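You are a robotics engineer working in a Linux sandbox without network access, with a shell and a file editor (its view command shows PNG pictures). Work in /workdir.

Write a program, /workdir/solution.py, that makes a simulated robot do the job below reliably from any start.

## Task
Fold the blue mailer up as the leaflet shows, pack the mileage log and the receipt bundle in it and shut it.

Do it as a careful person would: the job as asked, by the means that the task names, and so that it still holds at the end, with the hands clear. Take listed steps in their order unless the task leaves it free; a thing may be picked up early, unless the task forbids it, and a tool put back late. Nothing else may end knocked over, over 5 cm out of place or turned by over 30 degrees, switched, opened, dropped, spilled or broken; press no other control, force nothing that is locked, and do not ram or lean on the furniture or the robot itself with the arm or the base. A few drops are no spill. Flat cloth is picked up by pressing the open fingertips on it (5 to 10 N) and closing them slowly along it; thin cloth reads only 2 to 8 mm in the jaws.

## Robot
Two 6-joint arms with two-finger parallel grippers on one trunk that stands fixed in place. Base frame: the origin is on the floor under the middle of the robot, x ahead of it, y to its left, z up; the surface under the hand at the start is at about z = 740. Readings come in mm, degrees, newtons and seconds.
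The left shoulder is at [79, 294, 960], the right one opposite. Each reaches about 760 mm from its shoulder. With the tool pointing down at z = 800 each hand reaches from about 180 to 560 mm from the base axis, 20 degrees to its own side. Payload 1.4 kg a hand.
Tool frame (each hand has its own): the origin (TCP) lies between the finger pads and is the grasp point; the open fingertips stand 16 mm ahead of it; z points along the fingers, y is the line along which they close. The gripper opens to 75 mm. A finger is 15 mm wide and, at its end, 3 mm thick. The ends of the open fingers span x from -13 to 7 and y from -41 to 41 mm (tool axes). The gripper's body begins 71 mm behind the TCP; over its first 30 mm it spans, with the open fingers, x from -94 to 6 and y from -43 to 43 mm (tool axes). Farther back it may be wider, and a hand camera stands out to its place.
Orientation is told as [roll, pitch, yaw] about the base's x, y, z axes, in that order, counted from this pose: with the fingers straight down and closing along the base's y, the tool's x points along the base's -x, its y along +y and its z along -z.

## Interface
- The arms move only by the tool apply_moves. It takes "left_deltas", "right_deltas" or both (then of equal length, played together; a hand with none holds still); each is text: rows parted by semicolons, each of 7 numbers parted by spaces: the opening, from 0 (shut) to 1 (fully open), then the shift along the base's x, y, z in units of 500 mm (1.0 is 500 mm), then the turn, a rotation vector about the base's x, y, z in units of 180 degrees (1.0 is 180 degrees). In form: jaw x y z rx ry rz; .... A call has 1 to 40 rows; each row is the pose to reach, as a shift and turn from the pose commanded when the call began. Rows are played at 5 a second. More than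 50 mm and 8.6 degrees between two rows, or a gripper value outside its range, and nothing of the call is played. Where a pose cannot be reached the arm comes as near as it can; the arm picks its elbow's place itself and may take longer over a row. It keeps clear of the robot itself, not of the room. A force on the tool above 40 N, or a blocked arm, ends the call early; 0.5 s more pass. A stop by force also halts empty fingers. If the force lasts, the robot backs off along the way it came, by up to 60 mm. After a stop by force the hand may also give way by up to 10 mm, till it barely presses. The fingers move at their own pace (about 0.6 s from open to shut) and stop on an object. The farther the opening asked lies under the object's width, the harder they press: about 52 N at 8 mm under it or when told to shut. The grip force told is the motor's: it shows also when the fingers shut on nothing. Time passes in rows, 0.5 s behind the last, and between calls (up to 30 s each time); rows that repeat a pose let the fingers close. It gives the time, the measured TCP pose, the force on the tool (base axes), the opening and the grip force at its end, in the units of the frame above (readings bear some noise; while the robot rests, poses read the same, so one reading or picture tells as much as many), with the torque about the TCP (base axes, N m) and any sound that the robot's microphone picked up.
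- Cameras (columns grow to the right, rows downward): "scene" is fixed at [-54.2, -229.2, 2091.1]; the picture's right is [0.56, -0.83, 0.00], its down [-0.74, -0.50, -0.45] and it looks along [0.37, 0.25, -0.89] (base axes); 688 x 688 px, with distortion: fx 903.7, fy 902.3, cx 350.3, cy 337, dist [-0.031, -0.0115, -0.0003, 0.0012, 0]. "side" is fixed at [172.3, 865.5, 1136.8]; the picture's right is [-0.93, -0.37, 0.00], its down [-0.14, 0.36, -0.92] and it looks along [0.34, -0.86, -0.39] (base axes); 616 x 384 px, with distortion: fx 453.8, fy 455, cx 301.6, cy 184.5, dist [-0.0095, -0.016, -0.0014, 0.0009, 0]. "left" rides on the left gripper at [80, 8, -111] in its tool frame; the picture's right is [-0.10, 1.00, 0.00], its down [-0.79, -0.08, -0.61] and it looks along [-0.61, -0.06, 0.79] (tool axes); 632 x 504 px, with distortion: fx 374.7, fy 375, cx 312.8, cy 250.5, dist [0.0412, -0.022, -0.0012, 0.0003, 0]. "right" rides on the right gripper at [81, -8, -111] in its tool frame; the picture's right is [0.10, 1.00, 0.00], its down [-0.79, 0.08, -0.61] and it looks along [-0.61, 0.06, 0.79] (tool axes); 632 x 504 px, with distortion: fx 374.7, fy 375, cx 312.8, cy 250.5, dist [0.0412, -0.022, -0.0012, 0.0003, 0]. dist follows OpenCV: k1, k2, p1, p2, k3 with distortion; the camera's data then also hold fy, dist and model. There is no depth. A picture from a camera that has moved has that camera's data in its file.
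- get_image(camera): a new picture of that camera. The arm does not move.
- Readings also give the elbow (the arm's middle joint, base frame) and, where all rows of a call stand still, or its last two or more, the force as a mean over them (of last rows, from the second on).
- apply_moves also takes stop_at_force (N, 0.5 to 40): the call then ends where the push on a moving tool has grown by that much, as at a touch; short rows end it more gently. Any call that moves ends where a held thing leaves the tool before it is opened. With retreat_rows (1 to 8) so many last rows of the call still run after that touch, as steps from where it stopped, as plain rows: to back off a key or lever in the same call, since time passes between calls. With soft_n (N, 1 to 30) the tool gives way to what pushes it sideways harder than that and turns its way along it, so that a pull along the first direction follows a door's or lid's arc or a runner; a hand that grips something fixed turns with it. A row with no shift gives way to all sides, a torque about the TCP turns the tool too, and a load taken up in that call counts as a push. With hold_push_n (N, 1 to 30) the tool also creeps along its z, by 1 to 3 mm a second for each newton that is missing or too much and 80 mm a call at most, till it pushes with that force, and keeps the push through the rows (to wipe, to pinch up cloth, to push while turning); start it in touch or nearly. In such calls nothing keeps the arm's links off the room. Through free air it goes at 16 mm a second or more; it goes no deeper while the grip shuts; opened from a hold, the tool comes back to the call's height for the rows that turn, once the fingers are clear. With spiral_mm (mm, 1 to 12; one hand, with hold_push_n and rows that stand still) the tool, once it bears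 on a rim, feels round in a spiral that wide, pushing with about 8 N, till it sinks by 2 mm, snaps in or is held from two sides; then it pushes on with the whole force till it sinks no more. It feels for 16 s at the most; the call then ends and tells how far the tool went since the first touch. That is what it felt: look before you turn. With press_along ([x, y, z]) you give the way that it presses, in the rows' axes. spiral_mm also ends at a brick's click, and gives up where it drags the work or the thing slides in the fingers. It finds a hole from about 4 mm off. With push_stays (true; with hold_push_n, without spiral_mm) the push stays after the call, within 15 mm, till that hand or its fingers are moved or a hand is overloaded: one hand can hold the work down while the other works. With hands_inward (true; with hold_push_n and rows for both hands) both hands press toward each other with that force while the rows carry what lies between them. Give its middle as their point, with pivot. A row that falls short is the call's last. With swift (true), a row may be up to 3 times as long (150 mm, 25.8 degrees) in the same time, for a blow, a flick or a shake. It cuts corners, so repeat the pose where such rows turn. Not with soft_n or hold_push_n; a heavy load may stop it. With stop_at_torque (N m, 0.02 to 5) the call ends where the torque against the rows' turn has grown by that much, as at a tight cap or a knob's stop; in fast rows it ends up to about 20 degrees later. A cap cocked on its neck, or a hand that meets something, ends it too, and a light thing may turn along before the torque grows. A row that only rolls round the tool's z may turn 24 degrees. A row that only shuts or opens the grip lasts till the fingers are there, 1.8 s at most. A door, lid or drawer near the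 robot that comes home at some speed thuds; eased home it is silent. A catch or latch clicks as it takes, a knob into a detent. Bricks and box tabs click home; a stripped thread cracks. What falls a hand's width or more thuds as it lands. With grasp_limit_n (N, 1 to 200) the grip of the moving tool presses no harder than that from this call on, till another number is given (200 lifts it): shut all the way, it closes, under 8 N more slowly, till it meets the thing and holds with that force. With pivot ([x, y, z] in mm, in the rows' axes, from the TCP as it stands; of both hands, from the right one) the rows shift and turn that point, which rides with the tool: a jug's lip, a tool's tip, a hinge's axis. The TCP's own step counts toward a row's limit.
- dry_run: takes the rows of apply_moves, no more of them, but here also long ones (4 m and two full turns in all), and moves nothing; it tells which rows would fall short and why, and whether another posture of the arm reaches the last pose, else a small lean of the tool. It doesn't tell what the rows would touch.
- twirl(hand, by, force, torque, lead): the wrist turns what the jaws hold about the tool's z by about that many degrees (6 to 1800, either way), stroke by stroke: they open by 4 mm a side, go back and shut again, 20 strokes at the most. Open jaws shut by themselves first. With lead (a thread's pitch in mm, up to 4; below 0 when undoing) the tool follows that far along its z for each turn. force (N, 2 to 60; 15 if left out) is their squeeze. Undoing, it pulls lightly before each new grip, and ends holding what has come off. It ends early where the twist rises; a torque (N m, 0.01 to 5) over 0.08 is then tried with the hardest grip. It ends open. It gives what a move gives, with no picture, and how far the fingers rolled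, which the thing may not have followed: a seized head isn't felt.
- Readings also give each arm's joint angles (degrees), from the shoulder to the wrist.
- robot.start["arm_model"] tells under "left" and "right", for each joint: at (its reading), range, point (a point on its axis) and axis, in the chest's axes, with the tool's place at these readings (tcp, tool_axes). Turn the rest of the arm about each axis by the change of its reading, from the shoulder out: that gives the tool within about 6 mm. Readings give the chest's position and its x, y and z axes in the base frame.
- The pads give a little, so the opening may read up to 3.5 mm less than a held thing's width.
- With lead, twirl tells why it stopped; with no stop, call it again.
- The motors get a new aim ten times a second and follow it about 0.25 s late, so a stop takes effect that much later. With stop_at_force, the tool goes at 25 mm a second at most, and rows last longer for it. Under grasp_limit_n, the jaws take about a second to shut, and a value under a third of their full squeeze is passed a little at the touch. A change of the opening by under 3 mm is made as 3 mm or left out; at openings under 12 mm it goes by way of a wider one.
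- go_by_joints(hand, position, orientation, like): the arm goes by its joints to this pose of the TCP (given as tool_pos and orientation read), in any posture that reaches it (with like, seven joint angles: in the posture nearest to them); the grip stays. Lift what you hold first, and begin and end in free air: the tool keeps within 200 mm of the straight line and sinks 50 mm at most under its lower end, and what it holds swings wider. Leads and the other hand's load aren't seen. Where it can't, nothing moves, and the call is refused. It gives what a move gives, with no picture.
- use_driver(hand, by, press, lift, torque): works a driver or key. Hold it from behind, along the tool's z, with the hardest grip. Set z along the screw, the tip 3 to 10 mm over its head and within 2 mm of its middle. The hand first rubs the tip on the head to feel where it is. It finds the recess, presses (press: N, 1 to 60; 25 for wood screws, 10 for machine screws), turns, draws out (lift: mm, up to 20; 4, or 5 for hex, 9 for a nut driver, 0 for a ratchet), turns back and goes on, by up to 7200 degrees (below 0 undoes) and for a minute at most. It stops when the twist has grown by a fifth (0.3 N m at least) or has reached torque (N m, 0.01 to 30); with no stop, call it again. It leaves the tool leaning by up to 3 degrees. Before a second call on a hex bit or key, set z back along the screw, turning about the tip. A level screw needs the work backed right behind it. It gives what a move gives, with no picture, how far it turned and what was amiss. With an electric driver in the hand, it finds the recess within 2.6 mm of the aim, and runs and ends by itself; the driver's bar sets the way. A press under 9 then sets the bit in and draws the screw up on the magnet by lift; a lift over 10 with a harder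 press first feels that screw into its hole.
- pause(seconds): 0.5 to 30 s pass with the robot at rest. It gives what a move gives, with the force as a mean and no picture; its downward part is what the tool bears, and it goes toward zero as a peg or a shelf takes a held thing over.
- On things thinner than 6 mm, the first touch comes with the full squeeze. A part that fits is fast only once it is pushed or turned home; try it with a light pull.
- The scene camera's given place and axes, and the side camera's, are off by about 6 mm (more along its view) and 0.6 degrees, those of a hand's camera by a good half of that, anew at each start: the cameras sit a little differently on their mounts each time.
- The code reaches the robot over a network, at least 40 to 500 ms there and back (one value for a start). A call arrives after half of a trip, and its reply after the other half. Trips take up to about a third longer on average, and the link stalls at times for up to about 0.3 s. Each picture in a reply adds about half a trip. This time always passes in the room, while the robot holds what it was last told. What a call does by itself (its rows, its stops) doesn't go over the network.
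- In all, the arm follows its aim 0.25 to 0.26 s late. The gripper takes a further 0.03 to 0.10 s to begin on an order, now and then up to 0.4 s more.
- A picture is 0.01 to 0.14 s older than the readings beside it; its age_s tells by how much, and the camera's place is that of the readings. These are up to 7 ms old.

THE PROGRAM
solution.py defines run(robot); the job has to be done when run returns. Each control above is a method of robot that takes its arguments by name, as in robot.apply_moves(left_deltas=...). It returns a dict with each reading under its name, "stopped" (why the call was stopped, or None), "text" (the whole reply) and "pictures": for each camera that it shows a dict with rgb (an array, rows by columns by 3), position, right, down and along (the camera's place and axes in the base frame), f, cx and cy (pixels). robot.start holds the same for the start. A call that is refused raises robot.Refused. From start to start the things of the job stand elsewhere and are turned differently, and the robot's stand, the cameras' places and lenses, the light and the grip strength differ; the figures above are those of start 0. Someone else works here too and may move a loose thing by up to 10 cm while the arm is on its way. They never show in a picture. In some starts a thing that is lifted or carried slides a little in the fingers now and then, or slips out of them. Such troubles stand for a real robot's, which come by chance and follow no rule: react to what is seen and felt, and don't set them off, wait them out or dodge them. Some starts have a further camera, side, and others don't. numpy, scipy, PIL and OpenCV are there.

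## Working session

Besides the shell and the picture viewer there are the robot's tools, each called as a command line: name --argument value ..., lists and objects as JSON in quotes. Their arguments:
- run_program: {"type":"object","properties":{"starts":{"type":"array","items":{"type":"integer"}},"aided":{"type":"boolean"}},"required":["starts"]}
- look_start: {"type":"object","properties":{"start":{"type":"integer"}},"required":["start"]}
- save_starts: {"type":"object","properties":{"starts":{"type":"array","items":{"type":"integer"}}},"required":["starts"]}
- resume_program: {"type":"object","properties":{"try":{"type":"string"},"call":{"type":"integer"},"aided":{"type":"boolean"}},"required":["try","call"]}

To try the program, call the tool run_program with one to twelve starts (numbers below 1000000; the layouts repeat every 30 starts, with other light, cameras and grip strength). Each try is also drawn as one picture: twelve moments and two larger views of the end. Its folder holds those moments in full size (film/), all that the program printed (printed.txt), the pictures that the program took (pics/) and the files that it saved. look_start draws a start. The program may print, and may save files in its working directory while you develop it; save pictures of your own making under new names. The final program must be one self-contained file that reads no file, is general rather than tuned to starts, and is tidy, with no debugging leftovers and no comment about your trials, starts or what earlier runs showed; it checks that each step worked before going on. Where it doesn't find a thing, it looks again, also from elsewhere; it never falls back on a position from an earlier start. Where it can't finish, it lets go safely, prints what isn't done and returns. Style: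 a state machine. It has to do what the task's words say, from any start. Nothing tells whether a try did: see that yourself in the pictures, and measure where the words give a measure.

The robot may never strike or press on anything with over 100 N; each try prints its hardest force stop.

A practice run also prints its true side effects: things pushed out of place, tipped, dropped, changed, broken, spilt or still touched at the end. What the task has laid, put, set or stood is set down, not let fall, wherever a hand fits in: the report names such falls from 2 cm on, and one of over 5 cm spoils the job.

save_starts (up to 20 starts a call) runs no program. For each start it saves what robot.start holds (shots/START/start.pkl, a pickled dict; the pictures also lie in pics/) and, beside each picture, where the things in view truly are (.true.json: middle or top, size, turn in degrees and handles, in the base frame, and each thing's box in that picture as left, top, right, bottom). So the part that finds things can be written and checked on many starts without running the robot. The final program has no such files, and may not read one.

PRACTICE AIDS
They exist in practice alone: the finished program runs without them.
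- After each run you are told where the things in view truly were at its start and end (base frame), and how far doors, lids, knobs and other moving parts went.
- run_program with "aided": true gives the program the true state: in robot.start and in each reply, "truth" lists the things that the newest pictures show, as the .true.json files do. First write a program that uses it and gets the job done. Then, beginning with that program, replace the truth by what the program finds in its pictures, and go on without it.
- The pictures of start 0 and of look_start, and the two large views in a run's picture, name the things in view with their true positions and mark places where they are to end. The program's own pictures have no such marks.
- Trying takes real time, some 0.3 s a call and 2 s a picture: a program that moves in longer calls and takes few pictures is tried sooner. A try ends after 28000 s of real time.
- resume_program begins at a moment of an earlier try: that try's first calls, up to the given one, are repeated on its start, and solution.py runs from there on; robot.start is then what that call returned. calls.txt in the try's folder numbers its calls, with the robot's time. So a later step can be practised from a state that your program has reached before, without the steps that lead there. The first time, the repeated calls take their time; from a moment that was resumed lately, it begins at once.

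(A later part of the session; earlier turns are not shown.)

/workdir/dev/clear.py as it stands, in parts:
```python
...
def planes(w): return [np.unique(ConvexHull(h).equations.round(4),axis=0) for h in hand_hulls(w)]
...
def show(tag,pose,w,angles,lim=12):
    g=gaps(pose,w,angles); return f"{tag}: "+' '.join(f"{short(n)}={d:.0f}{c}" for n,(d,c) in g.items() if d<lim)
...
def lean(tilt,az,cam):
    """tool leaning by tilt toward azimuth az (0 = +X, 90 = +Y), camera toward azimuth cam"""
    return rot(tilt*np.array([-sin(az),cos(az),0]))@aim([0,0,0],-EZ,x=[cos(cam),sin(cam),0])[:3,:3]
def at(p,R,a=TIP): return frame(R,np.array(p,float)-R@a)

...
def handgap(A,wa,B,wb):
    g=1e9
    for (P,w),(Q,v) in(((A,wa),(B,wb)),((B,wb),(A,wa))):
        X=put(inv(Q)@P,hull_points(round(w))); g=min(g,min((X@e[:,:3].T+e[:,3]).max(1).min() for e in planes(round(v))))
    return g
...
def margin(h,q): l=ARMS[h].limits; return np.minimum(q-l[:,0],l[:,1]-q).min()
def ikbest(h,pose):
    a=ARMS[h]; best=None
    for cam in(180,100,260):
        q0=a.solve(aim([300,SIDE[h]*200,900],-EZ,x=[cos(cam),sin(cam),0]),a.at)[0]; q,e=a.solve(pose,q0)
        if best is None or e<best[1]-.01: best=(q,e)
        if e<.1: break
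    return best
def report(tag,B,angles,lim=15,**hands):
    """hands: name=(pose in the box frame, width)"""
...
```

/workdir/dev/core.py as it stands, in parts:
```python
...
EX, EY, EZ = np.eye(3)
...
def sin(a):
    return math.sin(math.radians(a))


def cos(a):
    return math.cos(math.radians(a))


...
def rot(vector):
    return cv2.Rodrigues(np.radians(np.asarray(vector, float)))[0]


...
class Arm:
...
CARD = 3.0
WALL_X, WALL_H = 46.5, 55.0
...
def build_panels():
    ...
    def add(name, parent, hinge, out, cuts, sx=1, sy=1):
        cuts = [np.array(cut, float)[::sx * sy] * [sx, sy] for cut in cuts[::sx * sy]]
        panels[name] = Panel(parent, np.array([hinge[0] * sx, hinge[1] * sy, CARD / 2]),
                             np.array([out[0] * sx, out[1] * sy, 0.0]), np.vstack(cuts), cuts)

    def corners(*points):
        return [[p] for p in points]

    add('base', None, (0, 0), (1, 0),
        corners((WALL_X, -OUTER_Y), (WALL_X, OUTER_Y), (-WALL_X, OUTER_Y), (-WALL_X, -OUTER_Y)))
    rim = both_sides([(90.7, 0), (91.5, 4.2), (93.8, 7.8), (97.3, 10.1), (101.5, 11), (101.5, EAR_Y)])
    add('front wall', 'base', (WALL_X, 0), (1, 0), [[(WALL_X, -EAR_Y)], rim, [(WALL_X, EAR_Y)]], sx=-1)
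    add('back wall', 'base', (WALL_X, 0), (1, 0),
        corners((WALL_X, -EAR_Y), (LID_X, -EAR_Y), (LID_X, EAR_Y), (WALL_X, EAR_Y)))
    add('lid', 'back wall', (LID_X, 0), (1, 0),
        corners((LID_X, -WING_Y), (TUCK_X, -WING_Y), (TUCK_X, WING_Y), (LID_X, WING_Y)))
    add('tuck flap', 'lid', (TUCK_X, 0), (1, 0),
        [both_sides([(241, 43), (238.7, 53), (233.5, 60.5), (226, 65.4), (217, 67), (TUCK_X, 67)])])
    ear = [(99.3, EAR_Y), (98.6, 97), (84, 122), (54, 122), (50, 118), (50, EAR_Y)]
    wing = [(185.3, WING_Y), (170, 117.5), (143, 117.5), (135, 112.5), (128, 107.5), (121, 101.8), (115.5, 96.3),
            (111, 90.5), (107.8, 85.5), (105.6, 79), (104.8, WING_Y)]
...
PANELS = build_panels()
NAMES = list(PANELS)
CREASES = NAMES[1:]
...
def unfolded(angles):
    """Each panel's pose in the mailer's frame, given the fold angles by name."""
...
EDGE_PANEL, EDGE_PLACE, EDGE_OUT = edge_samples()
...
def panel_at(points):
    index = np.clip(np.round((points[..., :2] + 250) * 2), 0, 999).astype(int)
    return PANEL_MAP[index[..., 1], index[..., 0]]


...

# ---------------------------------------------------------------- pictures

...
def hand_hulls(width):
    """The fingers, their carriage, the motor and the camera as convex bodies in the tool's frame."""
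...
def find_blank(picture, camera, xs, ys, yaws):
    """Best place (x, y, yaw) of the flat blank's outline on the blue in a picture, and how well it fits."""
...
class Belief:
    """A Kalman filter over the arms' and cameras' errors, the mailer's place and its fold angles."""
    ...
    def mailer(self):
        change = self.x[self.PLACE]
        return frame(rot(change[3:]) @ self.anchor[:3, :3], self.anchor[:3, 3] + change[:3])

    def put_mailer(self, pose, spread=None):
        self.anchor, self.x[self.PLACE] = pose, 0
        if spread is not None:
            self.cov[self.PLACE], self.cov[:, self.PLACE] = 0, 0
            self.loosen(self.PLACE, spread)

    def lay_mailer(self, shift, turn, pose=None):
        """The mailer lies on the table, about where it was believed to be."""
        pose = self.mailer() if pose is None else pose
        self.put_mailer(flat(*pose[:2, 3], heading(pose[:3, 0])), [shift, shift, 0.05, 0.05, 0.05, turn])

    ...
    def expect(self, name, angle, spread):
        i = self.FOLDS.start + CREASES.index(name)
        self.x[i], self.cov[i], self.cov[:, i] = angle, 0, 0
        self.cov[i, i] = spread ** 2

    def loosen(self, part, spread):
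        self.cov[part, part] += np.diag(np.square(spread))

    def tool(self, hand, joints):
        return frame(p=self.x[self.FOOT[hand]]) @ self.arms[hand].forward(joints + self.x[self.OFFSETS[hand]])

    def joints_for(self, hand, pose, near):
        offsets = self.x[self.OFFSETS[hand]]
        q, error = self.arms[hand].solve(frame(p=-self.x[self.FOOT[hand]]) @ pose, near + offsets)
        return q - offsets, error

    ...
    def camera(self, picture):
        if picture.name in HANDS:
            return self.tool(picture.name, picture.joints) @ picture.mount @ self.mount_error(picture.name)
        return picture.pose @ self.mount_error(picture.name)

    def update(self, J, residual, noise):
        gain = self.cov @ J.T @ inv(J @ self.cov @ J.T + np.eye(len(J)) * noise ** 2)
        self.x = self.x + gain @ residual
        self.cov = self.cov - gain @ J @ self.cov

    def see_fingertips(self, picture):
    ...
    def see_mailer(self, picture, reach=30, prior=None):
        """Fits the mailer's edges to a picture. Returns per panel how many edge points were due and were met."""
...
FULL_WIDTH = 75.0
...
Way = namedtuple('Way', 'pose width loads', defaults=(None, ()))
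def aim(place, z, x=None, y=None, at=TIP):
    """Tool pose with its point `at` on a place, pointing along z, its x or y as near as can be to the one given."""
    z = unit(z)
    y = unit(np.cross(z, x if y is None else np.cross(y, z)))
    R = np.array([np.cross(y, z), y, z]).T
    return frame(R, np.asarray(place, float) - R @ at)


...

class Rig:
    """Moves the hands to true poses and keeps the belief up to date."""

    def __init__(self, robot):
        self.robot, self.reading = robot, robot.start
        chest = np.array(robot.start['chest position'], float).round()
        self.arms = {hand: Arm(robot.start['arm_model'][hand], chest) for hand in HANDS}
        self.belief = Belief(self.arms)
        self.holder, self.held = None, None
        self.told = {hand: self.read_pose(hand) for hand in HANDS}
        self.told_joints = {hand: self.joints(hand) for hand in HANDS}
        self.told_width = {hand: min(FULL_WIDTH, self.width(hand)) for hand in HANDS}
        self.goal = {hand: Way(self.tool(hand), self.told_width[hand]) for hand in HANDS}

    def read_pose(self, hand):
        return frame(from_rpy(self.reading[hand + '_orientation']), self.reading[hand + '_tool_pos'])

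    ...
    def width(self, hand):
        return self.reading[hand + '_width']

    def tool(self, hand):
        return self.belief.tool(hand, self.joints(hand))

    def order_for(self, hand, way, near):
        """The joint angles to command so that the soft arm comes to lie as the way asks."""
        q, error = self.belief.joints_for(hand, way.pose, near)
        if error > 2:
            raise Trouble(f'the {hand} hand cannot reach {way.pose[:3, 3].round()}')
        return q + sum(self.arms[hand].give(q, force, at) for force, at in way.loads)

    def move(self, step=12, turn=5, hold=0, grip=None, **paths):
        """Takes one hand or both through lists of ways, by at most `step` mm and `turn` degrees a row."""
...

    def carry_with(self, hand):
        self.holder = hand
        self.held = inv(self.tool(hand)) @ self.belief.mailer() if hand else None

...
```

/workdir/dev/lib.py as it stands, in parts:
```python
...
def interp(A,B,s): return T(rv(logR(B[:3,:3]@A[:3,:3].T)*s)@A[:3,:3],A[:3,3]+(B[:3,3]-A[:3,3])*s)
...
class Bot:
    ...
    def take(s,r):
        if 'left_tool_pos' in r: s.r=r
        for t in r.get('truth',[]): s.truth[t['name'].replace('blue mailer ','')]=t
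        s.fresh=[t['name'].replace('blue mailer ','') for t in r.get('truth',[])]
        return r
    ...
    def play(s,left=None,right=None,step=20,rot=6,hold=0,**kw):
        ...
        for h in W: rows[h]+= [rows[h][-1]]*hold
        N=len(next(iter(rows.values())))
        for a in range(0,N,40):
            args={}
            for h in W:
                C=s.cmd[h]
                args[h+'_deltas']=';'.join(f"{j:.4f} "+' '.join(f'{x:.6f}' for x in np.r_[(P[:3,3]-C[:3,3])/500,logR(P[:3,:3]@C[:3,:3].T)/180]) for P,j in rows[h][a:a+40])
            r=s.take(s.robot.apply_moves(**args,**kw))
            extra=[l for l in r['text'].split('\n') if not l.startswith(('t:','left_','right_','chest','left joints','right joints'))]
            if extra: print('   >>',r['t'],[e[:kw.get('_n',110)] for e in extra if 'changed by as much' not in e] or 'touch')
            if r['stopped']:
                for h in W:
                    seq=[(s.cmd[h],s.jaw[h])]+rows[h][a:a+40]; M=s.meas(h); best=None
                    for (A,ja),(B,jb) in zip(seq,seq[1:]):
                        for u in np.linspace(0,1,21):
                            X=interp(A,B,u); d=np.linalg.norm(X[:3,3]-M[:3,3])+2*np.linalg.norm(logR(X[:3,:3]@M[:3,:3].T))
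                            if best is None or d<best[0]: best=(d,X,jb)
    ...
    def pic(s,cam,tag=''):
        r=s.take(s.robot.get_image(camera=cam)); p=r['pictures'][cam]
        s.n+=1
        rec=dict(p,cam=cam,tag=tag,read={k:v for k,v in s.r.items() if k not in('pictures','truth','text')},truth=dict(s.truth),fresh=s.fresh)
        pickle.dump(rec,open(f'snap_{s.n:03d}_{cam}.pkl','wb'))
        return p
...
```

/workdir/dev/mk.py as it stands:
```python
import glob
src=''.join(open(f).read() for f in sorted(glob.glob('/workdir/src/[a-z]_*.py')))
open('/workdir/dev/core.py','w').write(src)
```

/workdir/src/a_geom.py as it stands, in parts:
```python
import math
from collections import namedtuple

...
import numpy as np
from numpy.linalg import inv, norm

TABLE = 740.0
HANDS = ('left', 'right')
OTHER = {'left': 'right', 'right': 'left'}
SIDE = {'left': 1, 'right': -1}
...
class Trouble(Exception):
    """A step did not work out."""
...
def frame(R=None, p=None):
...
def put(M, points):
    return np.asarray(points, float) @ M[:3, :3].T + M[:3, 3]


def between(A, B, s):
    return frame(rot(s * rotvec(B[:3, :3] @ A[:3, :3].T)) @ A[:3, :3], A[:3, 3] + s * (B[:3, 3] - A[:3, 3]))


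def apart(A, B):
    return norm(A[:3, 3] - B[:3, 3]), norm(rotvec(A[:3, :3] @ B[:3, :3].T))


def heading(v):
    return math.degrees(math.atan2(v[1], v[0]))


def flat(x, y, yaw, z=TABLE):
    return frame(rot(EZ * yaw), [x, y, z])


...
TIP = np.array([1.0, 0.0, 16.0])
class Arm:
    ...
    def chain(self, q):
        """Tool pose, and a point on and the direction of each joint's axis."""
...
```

View /workdir/pics/v.png

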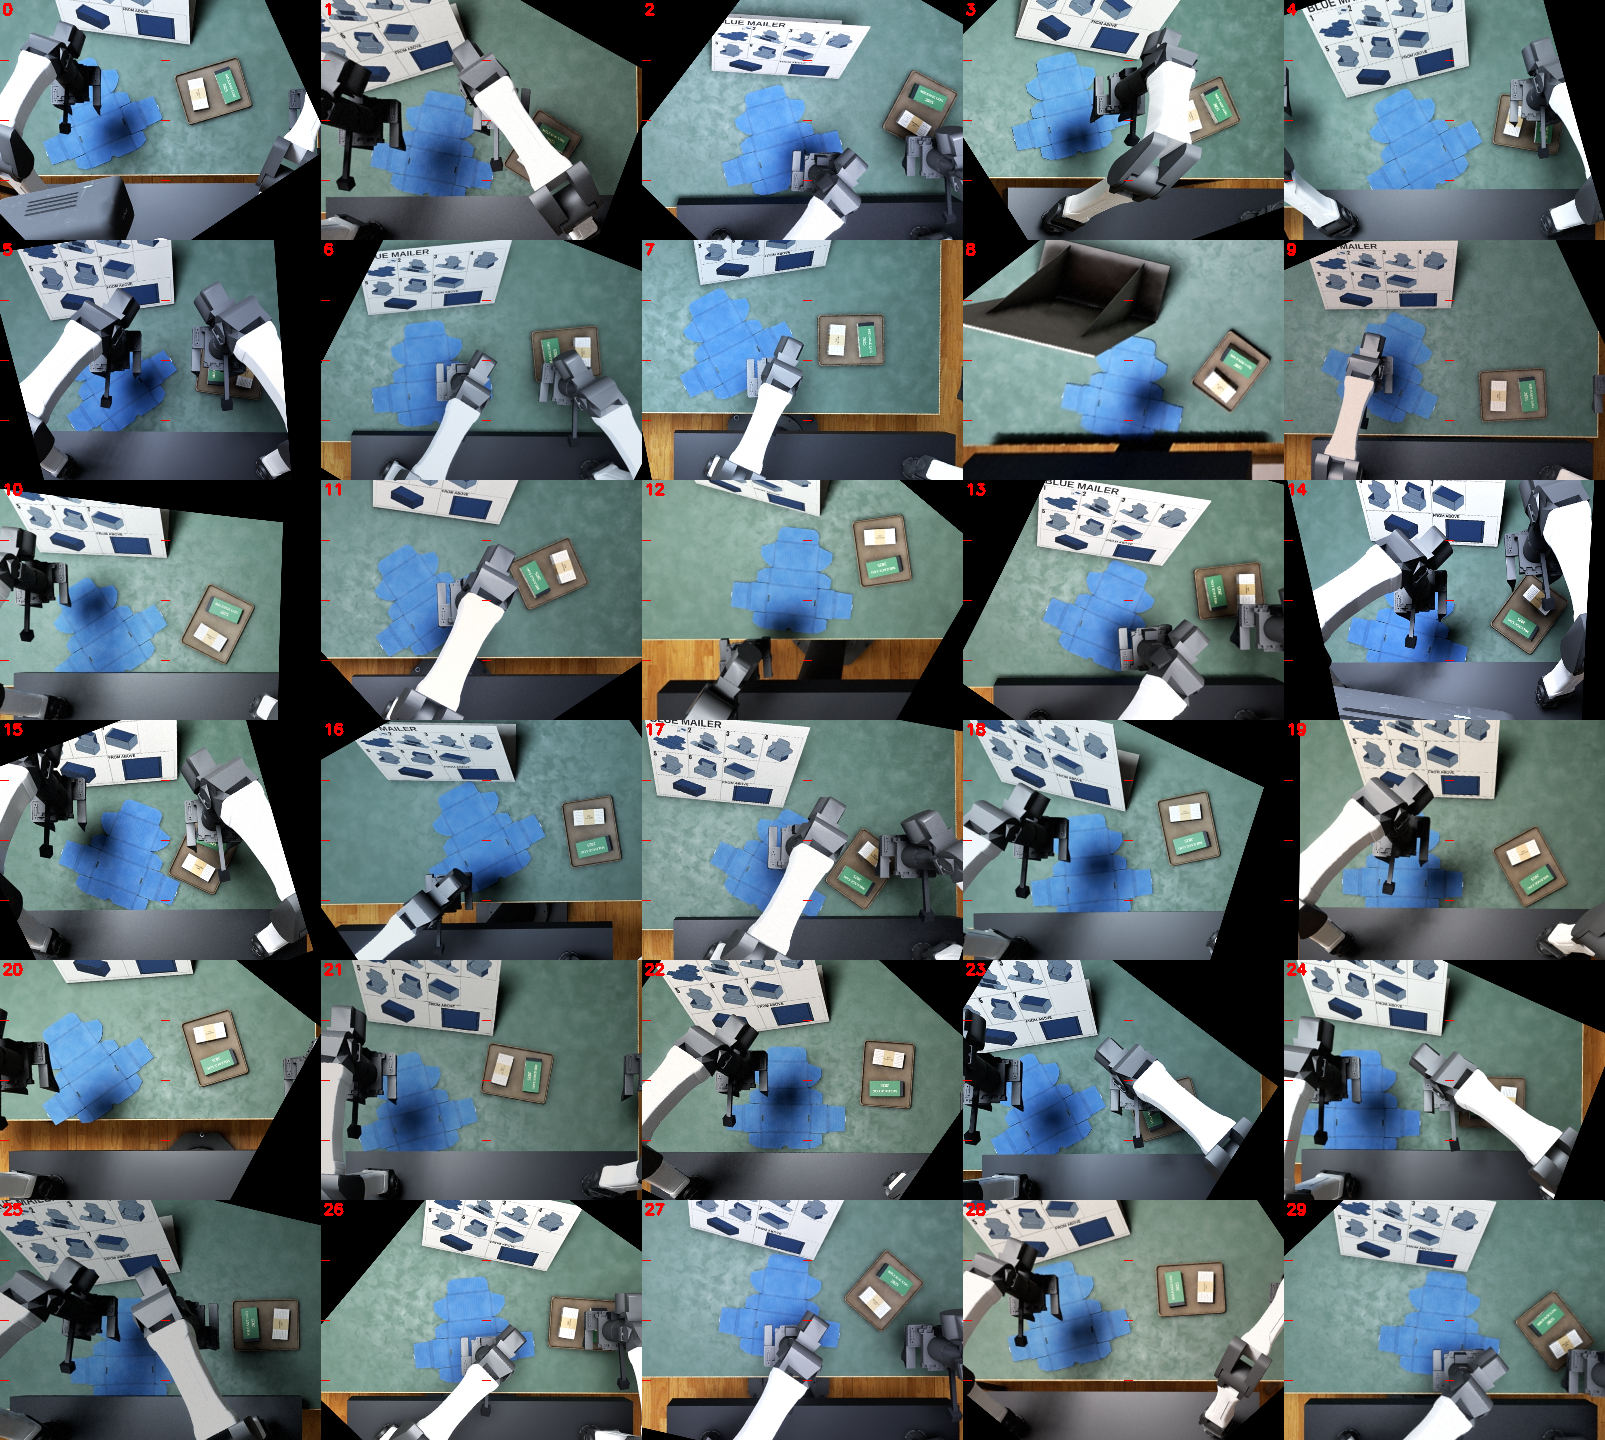

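```bash
cd /workdir/dev; cat > p1.py <<'E'
from clear import *
def ikb(h,pose): 
    q,e=ikbest(h,pose); return margin(h,q) if e<.5 else -e
print('R margin: rows (x,y,z) of the base centre; cols yaw 40,55,70,85 x pitch 0,10,20')
for p in((340,90,935),(350,130,935),(360,170,935),(350,130,990),(340,90,990),(380,130,935)):
    print(p,[[int(ikb('right',frame(rot(EZ*yaw)@rot(EY*pit),p)@aim([-33,0,1.5],EX,x=-EY))) for pit in(0,10,20)] for yaw in(40,55,70,85)])
    print('   L',[[int(ikb('left',frame(rot(EZ*yaw)@rot(EY*pit),p)@at([0,76.3,0],lean(0,0,180)))) for pit in(0,10,20)] for yaw in(40,55,70,85)])
E
python3 p1.py
```

```text
R margin: rows (x,y,z) of the base centre; cols yaw 40,55,70,85 x pitch 0,10,20
(340, 90, 935) [[-8, 25, 35], [-40, 19, 28], [-49, 19, 21], [-26, 18, 10]]
   L [[19, 15, 11], [19, 19, 18], [15, 22, 25], [-15, 1, 6]]
(350, 130, 935) [[4, 29, 40], [-1, 23, 31], [-10, 23, 22], [0, 19, 12]]
   L [[19, 14, 9], [19, 17, 15], [19, 20, 21], [4, 11, 17]]
(360, 170, 935) [[11, 34, 40], [6, 28, 31], [4, 25, 23], [6, 20, 14]]
   L [[19, 13, 7], [19, 16, 12], [19, 19, 18], [13, 21, 24]]
(350, 130, 990) [[17, 34, 40], [14, 29, 31], [13, 25, 22], [15, 19, 12]]
   L [[6, 2, -14], [6, 5, 3], [6, 8, 9], [4, 11, 15]]
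(340, 90, 990) [[13, 32, 40], [10, 25, 30], [10, 24, 21], [11, 18, 10]]
   L [[6, 3, -2], [6, 6, 5], [6, 10, 12], [-15, 1, 6]]
(380, 130, 935) [[6, 30, 38], [1, 25, 29], [1, 24, 21], [4, 18, 10]]
   L [[18, 13, 7], [18, 16, 14], [19, 20, 21], [7, 13, 19]]
```

```bash
cd /workdir/dev; cat > p1.py <<'E'
from clear import *
def B(roll,pit=10,yaw=55,p=(340,100,945)): return frame(rot(EZ*yaw)@rot(EY*pit)@rot(EX*roll),p)
Rp=aim([-33,0,1.5],EX,x=-EY)
def tipway(a,r,Y,R,off=3.2):
    d=EX*cos(a)+EZ*sin(a); n=EZ*cos(a)-EX*sin(a); return at(np.array([WALL_X,Y,1.5])+r*d-off*n,R)
def back(a,beta,gamma):
    d=EX*cos(a)+EZ*sin(a); n=EZ*cos(a)-EX*sin(a); return (d*sin(beta)+EY*cos(beta))*cos(gamma)-n*sin(gamma)
for a,roll,beta,gamma in((-25,60,25,30),(0,60,25,33),(30,50,25,33),(60,35,25,33),(90,20,25,33),(120,10,25,33),(155,0,25,33)):
    R=aim([0,0,0],-back(a,beta,gamma),x=-EX)[:3,:3]
    report(f'a={a}',B(roll),{'back wall':max(a,0)},left=(tipway(a,50,50,R),0),right=(Rp,3))
E
sed -i "s/    out\['Table'\]=.*//" clear.py; python3 p1.py
```

```text
a=-25 |L q[-16 -13 155 -14  34  70]:  |R q[ 59   5 147 -52  94 -29]: b=0f fw=0f lfe=0f |gap 105 |card x254..493 z770
a=0 |L q[-16   3 137   6  23  56]: bw=-0f l=-1f lbe=10f llw=-2b |R q[ 59   5 147 -52  94 -29]: b=0f fw=0f lfe=0f |gap 99 |card x254..493 z770
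a=30 |L q[-13  20 112  47  17  27]: bw=-0f l=2f lbe=9f llw=6b |R q[ 61   6 147 -53  96 -39]: b=0f fw=0f lfe=0f |gap 94 |card x230..551 z790
a=60 |L q[-10  24 102  68  21  19]: bw=-2f l=1f lbe=15f llw=6f |R q[ 62   8 148 -56  97 -54]: b=0f fw=0f lfe=0f |gap 98 |card x197..546 z828
a=90 |L q[ -8  10 112  58  29  37]: bw=-1f l=0f lbe=10f llw=11f |R q[ 64  10 149 -59  98 -69]: b=0f fw=0f lfe=0f |gap 82 |card x173..508 z873
a=120 |L q[ -2 -11 128  40  44  60]: bw=-1f l=-0f lbe=8f llw=7f |R q[ 64  12 150 -62  99 -78]: b=0f fw=0f lfe=0f |gap 61 |card x162..519 z906
a=155 |L q[ 16 -38 150  21  74  85]: bw=-0f l=0f lbe=11f llw=5f |R q[ 64  14 150 -64  99 -88]: b=0f fw=0f lfe=0f |gap 42 |card x156..524 z938
```

```bash
cd /workdir; python3 - <<'E'
s=open('src/d_rig.py').read()
s=s.replace("""class Rig:
""",'''def shifted(way, by):
    return way._replace(pose=frame(p=by) @ way.pose, loads=())


def raised(way, height):
    return shifted(way, height * EZ)


def drawn_back(way, length):
    return shifted(way, -length * way.pose[:3, 2])


def pressing(way, force):
    return way._replace(loads=[(np.asarray(force, float), TIP)])


def grid(*ranges, step=20):
    axes = [np.linspace(a, b, 1 + math.ceil((b - a) / step)) for a, b in ranges]
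    return np.stack(np.meshgrid(*axes), -1).reshape(-1, len(ranges))


TRUNK = np.vstack([grid((160, 160), (-440, 440), (790, 850)), grid((60, 160), (-440, 440), (850, 850))])


@functools.cache
def hand_planes(width):
    return [np.unique(ConvexHull(hull).equations.round(4), axis=0) for hull in hand_hulls(width)]


@functools.cache
def hand_points(width):
    return np.vstack([a + (b - a) * s for hull in hand_hulls(width) for a in hull for b in hull
                      for s in (0, 0.25, 0.5)]).round()[::2]


def hand_gap(pose, width, points):
    """How far a hand stays from a cloud of points."""
    local = put(inv(pose), points)
    local = local[np.abs(local - [0, 0, -90]).max(1) < 190]
    return min((local @ planes[:, :3].T + planes[:, 3]).max(1).min(initial=90) for planes in hand_planes(round(width)))


class Rig:
''')
s=s.replace("        self.holder, self.held = None, None\n","        self.holder, self.held, self.room = None, None, np.zeros((0, 3))\n")
s=s.replace("    def carry_with(self, hand):",'''    def reaches(self, hand, way, spare=3):
        q, error = self.belief.joints_for(hand, way.pose, self.told_joints[hand])
        limits = self.arms[hand].limits
        return (error < 0.5 and np.minimum(q - limits[:, 0], limits[:, 1] - q).min() > spare
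                and hand_gap(way.pose, way.width or 0, TRUNK) > 25)

    def arm_points(self, hand, q):
        """Points along the forearm and the wrist."""
        joints = self.arms[hand].chain(q + self.belief.x[Belief.OFFSETS[hand]])[1]
        return np.vstack([np.linspace(joints[2], joints[3], 7), joints[4:]])

    def route_gap(self, hand, route, width, things):
        """The least room that hand and arm have on the way, leaving out where it begins and ends."""
        other = OTHER[hand]
        beside = put(self.tool(other), hand_points(round(self.told_width[other])))
        other_arm, gaps = self.arm_points(other, self.told_joints[other]), []
        for q in route:
            pose, arm = self.belief.tool(hand, q), self.arm_points(hand, q)
            gaps.append(min(hand_gap(pose, width, things), hand_gap(pose, width, TRUNK) - 14,
                            hand_gap(pose, width, beside) - 14, hand_gap(pose, width, other_arm) - 55,
                            put(pose, hand_points(round(width)))[:, 2].min() - TABLE,
                            cdist(arm, things).min() - 45, cdist(arm, beside).min() - 55, cdist(arm, other_arm).min() - 100))
        return np.min(np.array(gaps) - np.minimum(0, np.minimum(gaps[0], gaps[-1]) - 16))

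    def go(self, hand, way):
        """Takes an empty hand through the air to a way, round whatever is in between."""
        here = self.goal[hand]._replace(loads=())
        way = way._replace(width=here.width if way.width is None else way.width, loads=())
        things = np.vstack([put(self.belief.mailer(), card_points(self.belief.angles())), self.room])
        outward = [0, SIDE[hand], 0.6]
        detours = [lambda w: w, lambda w: drawn_back(w, 70), lambda w: raised(w, 90),
                   lambda w: shifted(drawn_back(w, 40), np.multiply(outward, 100)), lambda w: raised(drawn_back(w, 70), 130)]
        pairs = sorted(itertools.product(range(len(detours)), repeat=2), key=sum)
        best = (-np.inf, None)
        for stops in ([[detours[a](here), detours[b](way)] for a, b in pairs]
                      + [[detours[a](here), self.parked(hand), detours[b](way)] for a, b in pairs]):
            route = [self.told_joints[hand]]
            try:
                for stop in stops + [way]:
                    q = self.order_for(hand, stop, route[-1])
                    route += list(np.linspace(route[-1], q, 1 + math.ceil(np.abs(q - route[-1]).max() / 5 - 0.01))[1:])
            except Trouble:
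                continue
            gap = self.route_gap(hand, route, max(here.width, way.width), things)
            if gap > best[0]:
                best = (gap, route)
            if gap > 14:
                break
        if best[0] < 0:
            raise Trouble(f'the {hand} hand finds no clear way to {way.pose[:3, 3].round()}')
        self.move(step=40, turn=8, **{hand: [Way(self.belief.tool(hand, q), way.width) for q in best[1][1:]] + [way]})

    def parked(self, hand):
        return Way(frame(lean(0, 0, 180 + SIDE[hand] * 30), [270, SIDE[hand] * 430, 950]))

    def park(self, *hands):
        for hand in hands:
            self.go(hand, self.parked(hand))

    def at(self, place, R, width=None, point=TIP):
        """A way given in the mailer's frame."""
        return Way(self.belief.mailer() @ frame(R, np.asarray(place, float) - R @ point), width)

    def carry(self, *poses, **pace):
        """Takes the held mailer through poses."""
        self.move(**pace, **{self.holder: [Way(pose @ inv(self.held)) for pose in poses]})

    def look(self, camera, reach=25):
        seen = self.belief.see_mailer(self.picture(camera), reach)
        self.carry_with(self.holder)
        return seen

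    def carry_with(self, hand):''')
open('src/d_rig.py','w').write(s)
s=open('src/a_geom.py').read()
s=s.replace("import math\n","import functools\nimport itertools\nimport math\n").replace("from numpy.linalg import inv, norm\n","from numpy.linalg import inv, norm\nfrom scipy.spatial import ConvexHull\nfrom scipy.spatial.distance import cdist\n")
open('src/a_geom.py','w').write(s)
s=open('src/b_mailer.py').read()
s+='''

def face_samples(step=10):
    places = np.mgrid[-100:241:step, -195:196:step].reshape(2, -1).T.astype(float)
    places = places[panel_at(places) != 255]
    return np.r_[panel_at(places), EDGE_PANEL[::2]], np.vstack([np.c_[places, [CARD / 2] * len(places)], EDGE_PLACE[::2]])


FACE_PANEL, FACE_PLACE = face_samples()


def card_points(angles):
    """Points all over the card, in the mailer's frame."""
    poses = np.array(list(unfolded(angles).values()))[FACE_PANEL]
    return np.einsum('nij,nj->ni', poses[:, :3, :3], FACE_PLACE) + poses[:, :3, 3]


def fold_axes(name, angle):
    """At a fold angle: the way the panel runs from its crease and the way it folds, in its parent's frame."""
    out = PANELS[name].out
    return out * cos(angle) + EZ * sin(angle), EZ * cos(angle) - out * sin(angle)


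def crease_moment(name, angle):
    """N mm that it takes to fold a crease this far."""
    length = {'wall': 160 if 'outer' not in name and 'inner' not in name else 92, 'lid': 144, 'flap': 134, 'ear': 49,
              'wing': 80, 'top': 88}[name.split()[-1]]
    return 0.034 * length * max(0, min(angle, 9 + 0.4 * angle))
'''
open('src/b_mailer.py','w').write(s)
E
cat > src/e_steps.py <<'E'


# ---------------------------------------------------------------- the job

SLOT_Y = 76.3
DEEP = -31.0  # how far onto the base the fingertips reach from the front wall's edge


def aloft(roll=0):
    """Where the mailer is held while its back wall is folded."""
    return frame(rot(EZ * 50) @ rot(EY * 10) @ rot(EX * roll), [340, 100, 950])


class Job(Rig):
    def find_mailer(self):
        self.move(step=40, turn=8, **{hand: [self.parked(hand)._replace(width=FULL_WIDTH)] for hand in HANDS})
        picture = self.picture('scene')
        pose, fit = find_blank(picture, self.belief.camera(picture), (100, 600), (-300, 500), np.arange(-60, 61, 3))
        self.belief.lay_mailer(10, 3, pose)
        self.belief.see_mailer(picture, 8)

    def calibrate(self):
        for hand, s in SIDE.items():
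            for place, z, x in (((10, s * 20, 170), (0, -s * 0.15, -1), (-0.3, s, 0)),
                                ((30, s * 70, 110), (0.1, -s * 0.1, -1), (-1, s * 0.3, 0)),
                                ((-10, s * 30, 90), (0, -s * 0.5, -1), (0, s, 0))):
                views = [Way(self.belief.mailer() @ aim(place, np.add(z, [0.4 * k, -s * k, 0]), x=x))
                         for k in (0, 0.2, 0.4, 0.6)]
                self.go(hand, next((view for view in views if self.reaches(hand, view)), views[-1]))
                picture = self.picture(hand)
                self.belief.see_fingertips(picture)
                self.belief.see_mailer(picture, 45)
            self.park(hand)

    def tip_on_mailer(self, hand):
        return put(inv(self.belief.mailer()) @ self.tool(hand), TIP)

    def take_by_slot(self):
        """Puts the left fingertips into a tab's slot and spreads them."""
        R = lean(0, 0, 180)
        s = next(s for s in (1, -1) if self.reaches('left', self.at([0, s * SLOT_Y, 0], R, 0)))
        self.go('left', self.at([0, s * SLOT_Y, 28], R, 0))
        self.belief.lay_mailer(2, 1)
        self.look('left')

        def tap(y):
            way = self.at([0, s * y, CARD], R, 0)
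            self.move(step=6, hold=1, left=[raised(way, 7), way, pressing(way, -5 * EZ)])
            return self.tip_on_mailer('left')

        level = tap(68)[2]
        for y in (0, 2, -2, 4, -4, 1, -1, 3):
            if tap(77.3 + y)[2] < level - 1.6:
                break
        else:
            raise Trouble('the fingertips do not find the slot')
        self.move(hold=3, left=[self.goal['left']._replace(width=12)])
        self.carry_with('left')

    def lift_blank(self):
        start = self.belief.mailer()
        back = frame(p=[340 - start[0, 3], 0, 0]) @ start
        self.carry(frame(p=25 * EZ) @ start, step=8)
        self.carry(frame(p=60 * EZ) @ start, frame(p=200 * EZ) @ back, aloft(), step=15, turn=4)

    def pinch_base(self):
        self.belief.loosen(Belief.PLACE, [2, 2, 2, 2, 2, 1])
        self.look('left')
        R = aim([0, 0, 0], EX, x=-EY)[:3, :3]
        self.go('right', self.at([-135, 0, 1.5], rot(EX * -35) @ R, FULL_WIDTH))
        self.look('right')
        self.move(right=[self.at([-125, 0, 1.5], R, 50), self.at([DEEP, 0, 1.5], R, 30)], step=12, hold=1)
        self.move(right=[self.goal['right']._replace(width=0)], hold=4)
        self.carry_with('right')
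        self.move(left=[self.goal['left']._replace(width=0)], hold=3)
        self.move(left=[drawn_back(self.goal['left'], 40)], step=10)

    def under_back_wall(self, angle, gap=0):
        along, inward = fold_axes('back wall', angle)
        back = (along * sin(22) + EY * cos(22)) * cos(36) - inward * sin(36)
        pose = aloft(np.interp(angle, [0, 30, 150], [60, 52, 5]))
        tip = [WALL_X, 50, CARD / 2] + 48 * along - (3.2 + gap) * inward
        push = pose[:3, :3] @ inward * crease_moment('back wall', angle) / 48 * (gap == 0)
        return pressing(Way(pose @ aim(tip, -back, x=-EX), 0), push), pressing(Way(pose @ inv(self.held)), -push)

    def turn_back_wall(self, angles, gap=0):
        left, right = zip(*[self.under_back_wall(angle, gap) for angle in angles])
        self.move(left=left, right=right, step=12, turn=6)
E
cat > dev/dv.py <<'E'
from core import *
import pickle,os,time,glob
np.set_printoptions(precision=1,suppress=True,linewidth=200)
FAKE=False
def short(n): return ''.join(w[0] for w in n.split())
class Spy:
    """logs truth and odd texts"""
    def __init__(s,robot): s.calls=0; s.robot=robot; s.Refused=robot.Refused; s.start=robot.start; s.truth={}; s.fresh=[]; s.take(robot.start,True)
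    def take(s,r,quiet=False):
        if r.get('truth'):
            s.fresh=[t['name'].replace('blue mailer ','') for t in r['truth']]; s.truth.update(zip(s.fresh,r['truth']))
        if 'left_tool_pos' in r:
            s.r=r; extra=[l[:150] for l in r['text'].split('\n') if l and not l.startswith(('t:','left_','right_','chest','left joints','right joints'))]
            if extra and not quiet: print('   >>',r['t'],extra)
        return r
    def __getattr__(s,n):
        f=getattr(s.robot,n)
        def call(**k):
            s.calls+=1; return s.take(f(**k))
        return call
    def angles(s):
        m=s.truth.get('blue mailer')
        if not m: return ''
        return f"box {m['centre']} {m['yaw']+90:.0f} tilt {m['tilt']} "+' '.join(f"{short(n)}={s.truth[n]['now']:.0f}" for n in CREASES if n in s.fresh and abs(s.truth[n]['now'])>.9)
class Dev(Job):
    def __init__(s,robot):
        s.n=0; s.spy=Spy(robot); super().__init__(s.spy)
    def dump(s,data,cam,tag,**more):
        s.n+=1
        pickle.dump(dict(data,cam=cam,tag=tag,read={k:v for k,v in s.reading.items() if k not in('pictures','truth','text')},truth=dict(s.spy.truth),fresh=s.spy.fresh,x=s.belief.x.copy(),cov=s.belief.cov.copy(),anchor=s.belief.anchor.copy(),**more),open(f'snap_{s.n:03d}_{cam}.pkl','wb'))
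    def picture(s,camera,tag=''):
        pic=super().picture(camera)
        s.dump(dict(rgb=pic.rgb,position=pic.pose[:3,3],right=pic.pose[:3,0],down=pic.pose[:3,1],along=pic.pose[:3,2],f=pic.focal[0],fy=pic.focal[1],cx=pic.centre[0],cy=pic.centre[1],dist=pic.dist),camera,tag,hidden=np.packbits(pic.hidden),joints=pic.joints,mount=pic.mount,width=pic.width,own=True); return pic
    def look(s,camera,*a,**k):
        d,m=super().look(camera,*a,**k); B=s.belief.mailer()
        print(f"  look {s.n} {camera} {m.sum():.0f}/{d.sum():.0f} at {put(B,[0,0,1.5])} {heading(B[:3,0]):.0f} tilt {np.degrees(np.arccos(min(1,B[2,2]))):.0f}",' '.join(f'{short(n)}={a:.0f}' for n,a in s.belief.angles().items() if abs(a)>2),'| TRUE',s.spy.angles()); return d,m
    def snap(s,tag,*cams):
        for c in cams or('side',): s.dump(s.spy.get_image(camera=c)['pictures'][c],c,tag)
        print(f"[{tag}] t={s.reading['t']:.0f}",s.spy.angles())
    def peek(s,cam='side'): s.spy.get_image(camera=cam)
    def say(s,tag,*hands,at=TIP):
        o=''; B=s.belief.mailer()
        for h in hands: o+=f" | {h[0].upper()} tip {put(inv(B)@s.tool(h),at)} F {B[:3,:3].T@np.array(s.reading.get(h+'_mean force',s.reading[h+'_ft_force']))} w {s.width(h)}"
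        print(f' {tag}',s.spy.angles(),o)
    def trust(s):
        for n in CREASES:
            if n in s.spy.truth: s.belief.expect(n,s.spy.truth[n]['now'],1)
    def save(s,tag):
        d={k:v for k,v in s.__dict__.items() if k not in('robot','spy')}; d['reading']={k:v for k,v in s.reading.items() if k!='pictures'}
        pickle.dump((d,s.spy.calls,s.spy.truth),open(f'state_{tag}.pkl','wb')); print('CP',tag,'call',s.spy.calls,'t',s.reading['t'])
    @classmethod
    def load(cls,robot,run,tag):
        s=cls.__new__(cls); s.robot=s.spy=Spy(robot)
        d,s.spy.calls,s.spy.truth=pickle.load(open(glob.glob(f'/workdir/runs/{run}*/state_{tag}.pkl')[0],'rb')); s.__dict__.update(d); return s
E
cat > dev/fake.py <<'E'
"""kinematic dry run of exp.run: python3 fake.py [start]"""
import dv,os,sys,core,numpy as np,pickle,time
from core import *
import clear
N=int(sys.argv[1]) if len(sys.argv)>1 else 27
class Fake:
    class Refused(Exception): pass
    start=pickle.load(open(f'/workdir/shots/{N}/start.pkl','rb'))
import json
TR={t['name']:t for f in __import__('glob').glob(f'/workdir/shots/{N}/pics/*.true.json') for t in json.load(open(f))['things']}
def play(s,rows,grip):
    for h,part in rows.items():
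        prev=s.told[h]
        for pose,w,q in part:
            d=apart(prev,pose); prev=pose
            if d[0]>49 or d[1]>8.5: print('BIG ROW',d)
            if clear.margin(h,q)<2: print('LIMIT',h,q.round())
            if hand_gap(pose,w,TRUNK)<20: print('TRUNK',h,pose[:3,3])
        s.told[h],s.told_width[h],s.told_joints[h]=part[-1]
    if s.holder: s.belief.put_mailer(s.tool(s.holder)@s.held)
    s.reading['t']+=len(part)*.2+.8
def rep(s,tag,*a,**k):
    B=inv(s.belief.mailer()); o=f'{tag} t={s.reading["t"]:.0f}'
    for h in HANDS:
        w=s.goal[h]
        if norm((B@w.pose)[:3,3])<260: o+=f"  {h[0].upper()} {put(B@w.pose,TIP)} q{s.told_joints[h].round().astype(int)}"+clear.show('',B@w.pose,w.width,s.belief.angles(),5)
    print(o,'gap %.0f'%clear.handgap(s.told['left'],s.told_width['left'],s.told['right'],s.told_width['right']))
D=dv.Dev; D.play=play; D.snap=D.say=rep; D.peek=D.save=D.trust=lambda *a,**k:None; D.picture=lambda *a,**k:None
D.look=lambda *a,**k:(np.ones(len(NAMES))*20,np.ones(len(NAMES))*20)
D.tool=lambda s,h:s.goal[h].pose if hasattr(s,'goal') else s.read_pose(h); D.joints=lambda s,h:s.told_joints[h] if hasattr(s,'told_joints') else Rig.joints(s,h)
D.width=lambda s,h:max(2.,s.told_width[h]) if hasattr(s,'told_width') else 75
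D.tip_on_mailer=lambda s,h:put(inv(s.belief.mailer())@s.tool(h),TIP)-[0,0,3*(abs(put(inv(s.belief.mailer())@s.tool(h),TIP)[1])>74)]
Belief.see_mailer=lambda *a,**k:(np.ones(len(NAMES)),np.ones(len(NAMES))); Belief.see_fingertips=lambda *a:None; Belief.camera=lambda *a:None
m=TR['blue mailer']; core.find_blank=lambda *a:(flat(*m['centre'][:2],m['yaw']+90),1)
dv.FAKE=True
import exp; exp.FAKE=True; t=time.time(); exp.run(Fake()); print('cpu',round(time.time()-t,1))
E
cat > dev/exp.py <<'E'
from dv import *
def run(robot):
    g=Dev(robot); b=g.belief
    g.find_mailer(); g.calibrate(); g.save('cal')
    g.take_by_slot(); g.say('slot','left'); g.lift_blank(); g.snap('aloft'); g.save('aloft')
    g.pinch_base(); g.snap('pinched','side','left'); g.say('','right'); g.save('pinched')
    g.park('left'); g.carry(aloft(60),step=20,turn=6); g.look('scene')
    g.go('left',g.under_back_wall(0,25)[0]); g.snap('under'); g.save('under')
    for A in([0,10,20,30],[40,50,60],[70,80,90],[100,110,120],[130,140],[150]):
        g.turn_back_wall(A); g.snap(A[-1]); b.expect('back wall',A[-1],1); g.say('','left','right')
    g.turn_back_wall([130,110,90,70,60],5); g.snap('end'); g.trust(); g.save('back')
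E
cd dev; python3 mk.py; python3 fake.py
```

```text
slot t=49  L [-0.  77.3  3. ] q[ 20  44 100  37  90  12]: b=0f low=0f gap 426
aloft t=58  L [-0.  77.3  3. ] q[ 19   4 105  74  81  68]: b=0f low=0f gap 330Traceback (most recent call last):
  File "/workdir/dev/fake.py", line 36, in <module>
    import exp; exp.FAKE=True; t=time.time(); exp.run(Fake()); print('cpu',round(time.time()-t,1))
                                              ~~~~~~~^^^^^^^^
  File "/workdir/dev/exp.py", line 6, in run
    g.pinch_base(); g.snap('pinched','side','left'); g.say('','right'); g.save('pinched')
    ~~~~~~~~~~~~^^
  File "/workdir/dev/core.py", line 865, in pinch_base
    self.go('right', self.at([-135, 0, 1.5], rot(EX * -35) @ R, FULL_WIDTH))
    ~~~~~~~^^^^^^^^^^^^^^^^^^^^^^^^^^^^^^^^^^^^^^^^^^^^^^^^^^^^^^^^^^^^^^^^^
  File "/workdir/dev/core.py", line 758, in go
    raise Trouble(f'the {hand} hand finds no clear way to {way.pose[:3, 3].round()}')
core.Trouble: the right hand finds no clear way to [244. -13. 977.]
```

```bash
cd /workdir; python3 - <<'E'
s=open('src/e_steps.py').read()
s=s.replace("""        self.go('right', self.at([-135, 0, 1.5], rot(EX * -35) @ R, FULL_WIDTH))
        self.look('right')
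        self.move(right=[self.at([-125, 0, 1.5], R, 50), self.at([DEEP, 0, 1.5], R, 30)], step=12, hold=1)
""","""        self.go('right', self.at([-125, 0, 1.5], R, 50))
        self.move(right=[self.at([-50, 0, 1.5], R, 30)], step=12, hold=1)
        for X in (-42, -36, -30, -24, -18):
            self.move(right=[self.at([X, 0, 1.5], R, 24)], step=6, hold=1); self.snap(X); self.say('', 'right')
""")
open('src/e_steps.py','w').write(s)
E
cd dev; python3 mk.py; python3 fake.py
```

```text
slot t=49  L [-0.  77.3  3. ] q[ 20  44 100  37  90  12]: b=0f low=0f gap 426
aloft t=58  L [-0.  77.3  3. ] q[ 19   4 105  74  81  68]: b=0f low=0f gap 330
LIMIT right [ 87. -37. 174. -34. 127. -82.]
-42 t=70  L [-0.  77.3  3. ] q[ 19   4 105  74  81  68]: b=0f low=0f  R [-42.    0.    1.5] q[ 68  12 150 -62 108 -87]:  gap 47
 t=70  L [-0.  77.3  3. ] q[ 19   4 105  74  81  68]: b=0f low=0f  R [-42.    0.    1.5] q[ 68  12 150 -62 108 -87]:  gap 47
-36 t=72  L [-0.  77.3  3. ] q[ 19   4 105  74  81  68]: b=0f low=0f  R [-36.    0.    1.5] q[ 68  13 149 -61 108 -87]:  gap 47
 t=72  L [-0.  77.3  3. ] q[ 19   4 105  74  81  68]: b=0f low=0f  R [-36.    0.    1.5] q[ 68  13 149 -61 108 -87]:  gap 47
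-30 t=73  L [-0.  77.3  3. ] q[ 19   4 105  74  81  68]: b=0f low=0f  R [-30.    0.    1.5] q[ 68  14 148 -61 107 -87]: fw=1b lfe=3b gap 42
 t=73  L [-0.  77.3  3. ] q[ 19   4 105  74  81  68]: b=0f low=0f  R [-30.    0.    1.5] q[ 68  14 148 -61 107 -87]: fw=1b lfe=3b gap 42
-24 t=74  L [-0.  77.3  3. ] q[ 19   4 105  74  81  68]: b=0f low=0f  R [-24.    0.    1.5] q[ 67  15 146 -61 107 -87]: fw=-5b lfe=-3b gap 37
 t=74  L [-0.  77.3  3. ] q[ 19   4 105  74  81  68]: b=0f low=0f  R [-24.    0.    1.5] q[ 67  15 146 -61 107 -87]: fw=-5b lfe=-3b gap 37
-18 t=75  L [-0.  77.3  3. ] q[ 19   4 105  74  81  68]: b=0f low=0f  R [-18.    0.    1.5] q[ 67  17 145 -61 107 -87]: fw=-11b lfe=-9b gap 37
 t=75  L [-0.  77.3  3. ] q[ 19   4 105  74  81  68]: b=0f low=0f  R [-18.    0.    1.5] q[ 67  17 145 -61 107 -87]: fw=-11b lfe=-9b gap 37
pinched t=80  L [-0.  77.3 43. ] q[17  5 96 83 81 67]:   R [-18.    0.    1.5] q[ 67  17 145 -61 107 -87]: b=-2f fw=-11b lfe=-9b gap 41
 t=80  L [-0.  77.3 43. ] q[17  5 96 83 81 67]:   R [-18.    0.    1.5] q[ 67  17 145 -61 107 -87]: b=-2f fw=-11b lfe=-9b gap 41
under t=91  L [ 94.5  50.  -26.7] q[-18   4 137   9  20  48]:   R [-18.    0.    1.5] q[ 62   8 142 -50 102 -28]: b=-2f fw=-11b lfe=-9b gap 86
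30 t=93  L [89.7 50.  22.7] q[-11  23 106  53  14  21]: bw=2f l=-11f tf=-13b llw=-13b  R [-18.    0.    1.5] q[ 64   9 143 -50 101 -35]: b=-2f fw=-11b lfe=-9b gap 77
 t=93  L [89.7 50.  22.7] q[-11  23 106  53  14  21]: bw=-0f l=2f  R [-18.    0.    1.5] q[ 64   9 143 -50 101 -35]: b=-2f fw=-11b lfe=-9b gap 77
60 t=94  L [73.3 50.  41.5] q[-7 31 90 83 19 10]: bw=0f l=-9f tf=-8b lbe=0f llw=-13b  R [-18.    0.    1.5] q[ 65  11 143 -52 102 -47]: b=-2f fw=-11b lfe=-9b gap 82
 t=94  L [73.3 50.  41.5] q[-7 31 90 83 19 10]: bw=-1f l=2f  R [-18.    0.    1.5] q[ 65  11 143 -52 102 -47]: b=-2f fw=-11b lfe=-9b gap 82
90 t=96  L [49.7 50.  49.5] q[-4 22 96 79 30 28]: bw=-3f l=-7f lbe=-0f llw=-12b  R [-18.   -0.    1.5] q[ 65  12 143 -56 104 -59]: b=-2f fw=-11b lfe=-9b gap 65
 t=96  L [49.7 50.  49.5] q[-4 22 96 79 30 28]: bw=-1f l=1f  R [-18.   -0.    1.5] q[ 65  12 143 -56 104 -59]: b=-2f fw=-11b lfe=-9b gap 65
120 t=98  L [25.3 50.  44.7] q[  0   2 114  62  42  48]: bw=-6f l=-7f lbe=-3f llw=-9f  R [-18.    0.    1.5] q[ 66  13 142 -62 106 -71]: b=-2f fw=-11b lfe=-9b gap 30
 t=98  L [25.3 50.  44.7] q[  0   2 114  62  42  48]: bw=-1f l=1f  R [-18.    0.    1.5] q[ 66  13 142 -62 106 -71]: b=-2f fw=-11b lfe=-9b gap 30
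140 t=100  L [11.8 50.  34.8] q[  5 -14 130  47  52  62]: bw=-6f l=-5f lbe=-2f llw=-6f  R [-18.    0.    1.5] q[ 66  14 142 -67 106 -80]: b=-2f fw=-11b lfe=-9b gap 37
 t=100  L [11.8 50.  34.8] q[  5 -14 130  47  52  62]: bw=-1f l=2f  R [-18.    0.    1.5] q[ 66  14 142 -67 106 -80]: b=-2f fw=-11b lfe=-9b gap 37
150 t=101  L [ 6.5 50.  28.3] q[  8 -23 139  39  59  69]: bw=-3f l=-3f lbe=3f llw=-1f  R [-18.    0.    1.5] q[ 66  14 142 -69 106 -84]: b=-2f fw=-11b lfe=-9b gap 29
 t=101  L [ 6.5 50.  28.3] q[  8 -23 139  39  59  69]: bw=-1f l=2f  R [-18.    0.    1.5] q[ 66  14 142 -69 106 -84]: b=-2f fw=-11b lfe=-9b gap 29
end t=104  L [77.6 50.  39. ] q[-8 32 90 82 22  8]:   R [-18.    0.    1.5] q[ 64  10 143 -53 104 -47]: b=-2f fw=-11b lfe=-9b gap 89
cpu 0.7
```

```bash
cd /workdir; sed -i 's/\[340, 100, 950\]/[348, 120, 950]/' src/e_steps.py; cd dev; cat > exp.py <<'E'
from dv import *
def run(robot):
    g=Dev(robot); b=g.belief
    g.find_mailer(); g.calibrate(); g.save('cal')
    g.take_by_slot(); g.say('slot','left'); g.lift_blank(); g.snap('aloft'); g.save('aloft')
    g.pinch_base(); g.snap('pinched','side','left'); g.say('','right'); b.loosen(b.PLACE,[6,6,3,3,3,3]); g.look('left'); g.say('','right'); g.save('pinched')
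    g.park('left'); g.carry(aloft(60),step=20,turn=6); b.loosen(b.PLACE,[2,2,2,1,1,1]); g.look('scene')
    g.go('left',g.under_back_wall(0,25)[0]); g.snap('under'); g.save('under')
    for A in([0,10,20,30],[40,50,60],[70,80,90],[100,110,120],[130,140],[150]):
        g.turn_back_wall(A); g.snap(A[-1]); b.expect('back wall',A[-1],1); g.say('','left','right')
    g.turn_back_wall([130,110,90,70,60],5); g.snap('end'); g.trust(); g.save('back')
E
python3 mk.py; python3 fake.py | grep -c LIMIT
```

```text
0Traceback (most recent call last):
  File "/workdir/dev/fake.py", line 36, in <module>
    import exp; exp.FAKE=True; t=time.time(); exp.run(Fake()); print('cpu',round(time.time()-t,1))
                                              ~~~~~~~^^^^^^^^
  File "/workdir/dev/exp.py", line 10, in run
    g.turn_back_wall(A); g.snap(A[-1]); b.expect('back wall',A[-1],1); g.say('','left','right')
    ~~~~~~~~~~~~~~~~^^^
  File "/workdir/dev/core.py", line 884, in turn_back_wall
    self.move(left=left, right=right, step=12, turn=6)
    ~~~~~~~~~^^^^^^^^^^^^^^^^^^^^^^^^^^^^^^^^^^^^^^^^^
  File "/workdir/dev/core.py", line 675, in move
    q = self.order_for(hand, way, last[hand][2])
  File "/workdir/dev/core.py", line 664, in order_for
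    raise Trouble(f'the {hand} hand cannot reach {way.pose[:3, 3].round()}')
core.Trouble: the left hand cannot reach [ 394.  206. 1005.]
```

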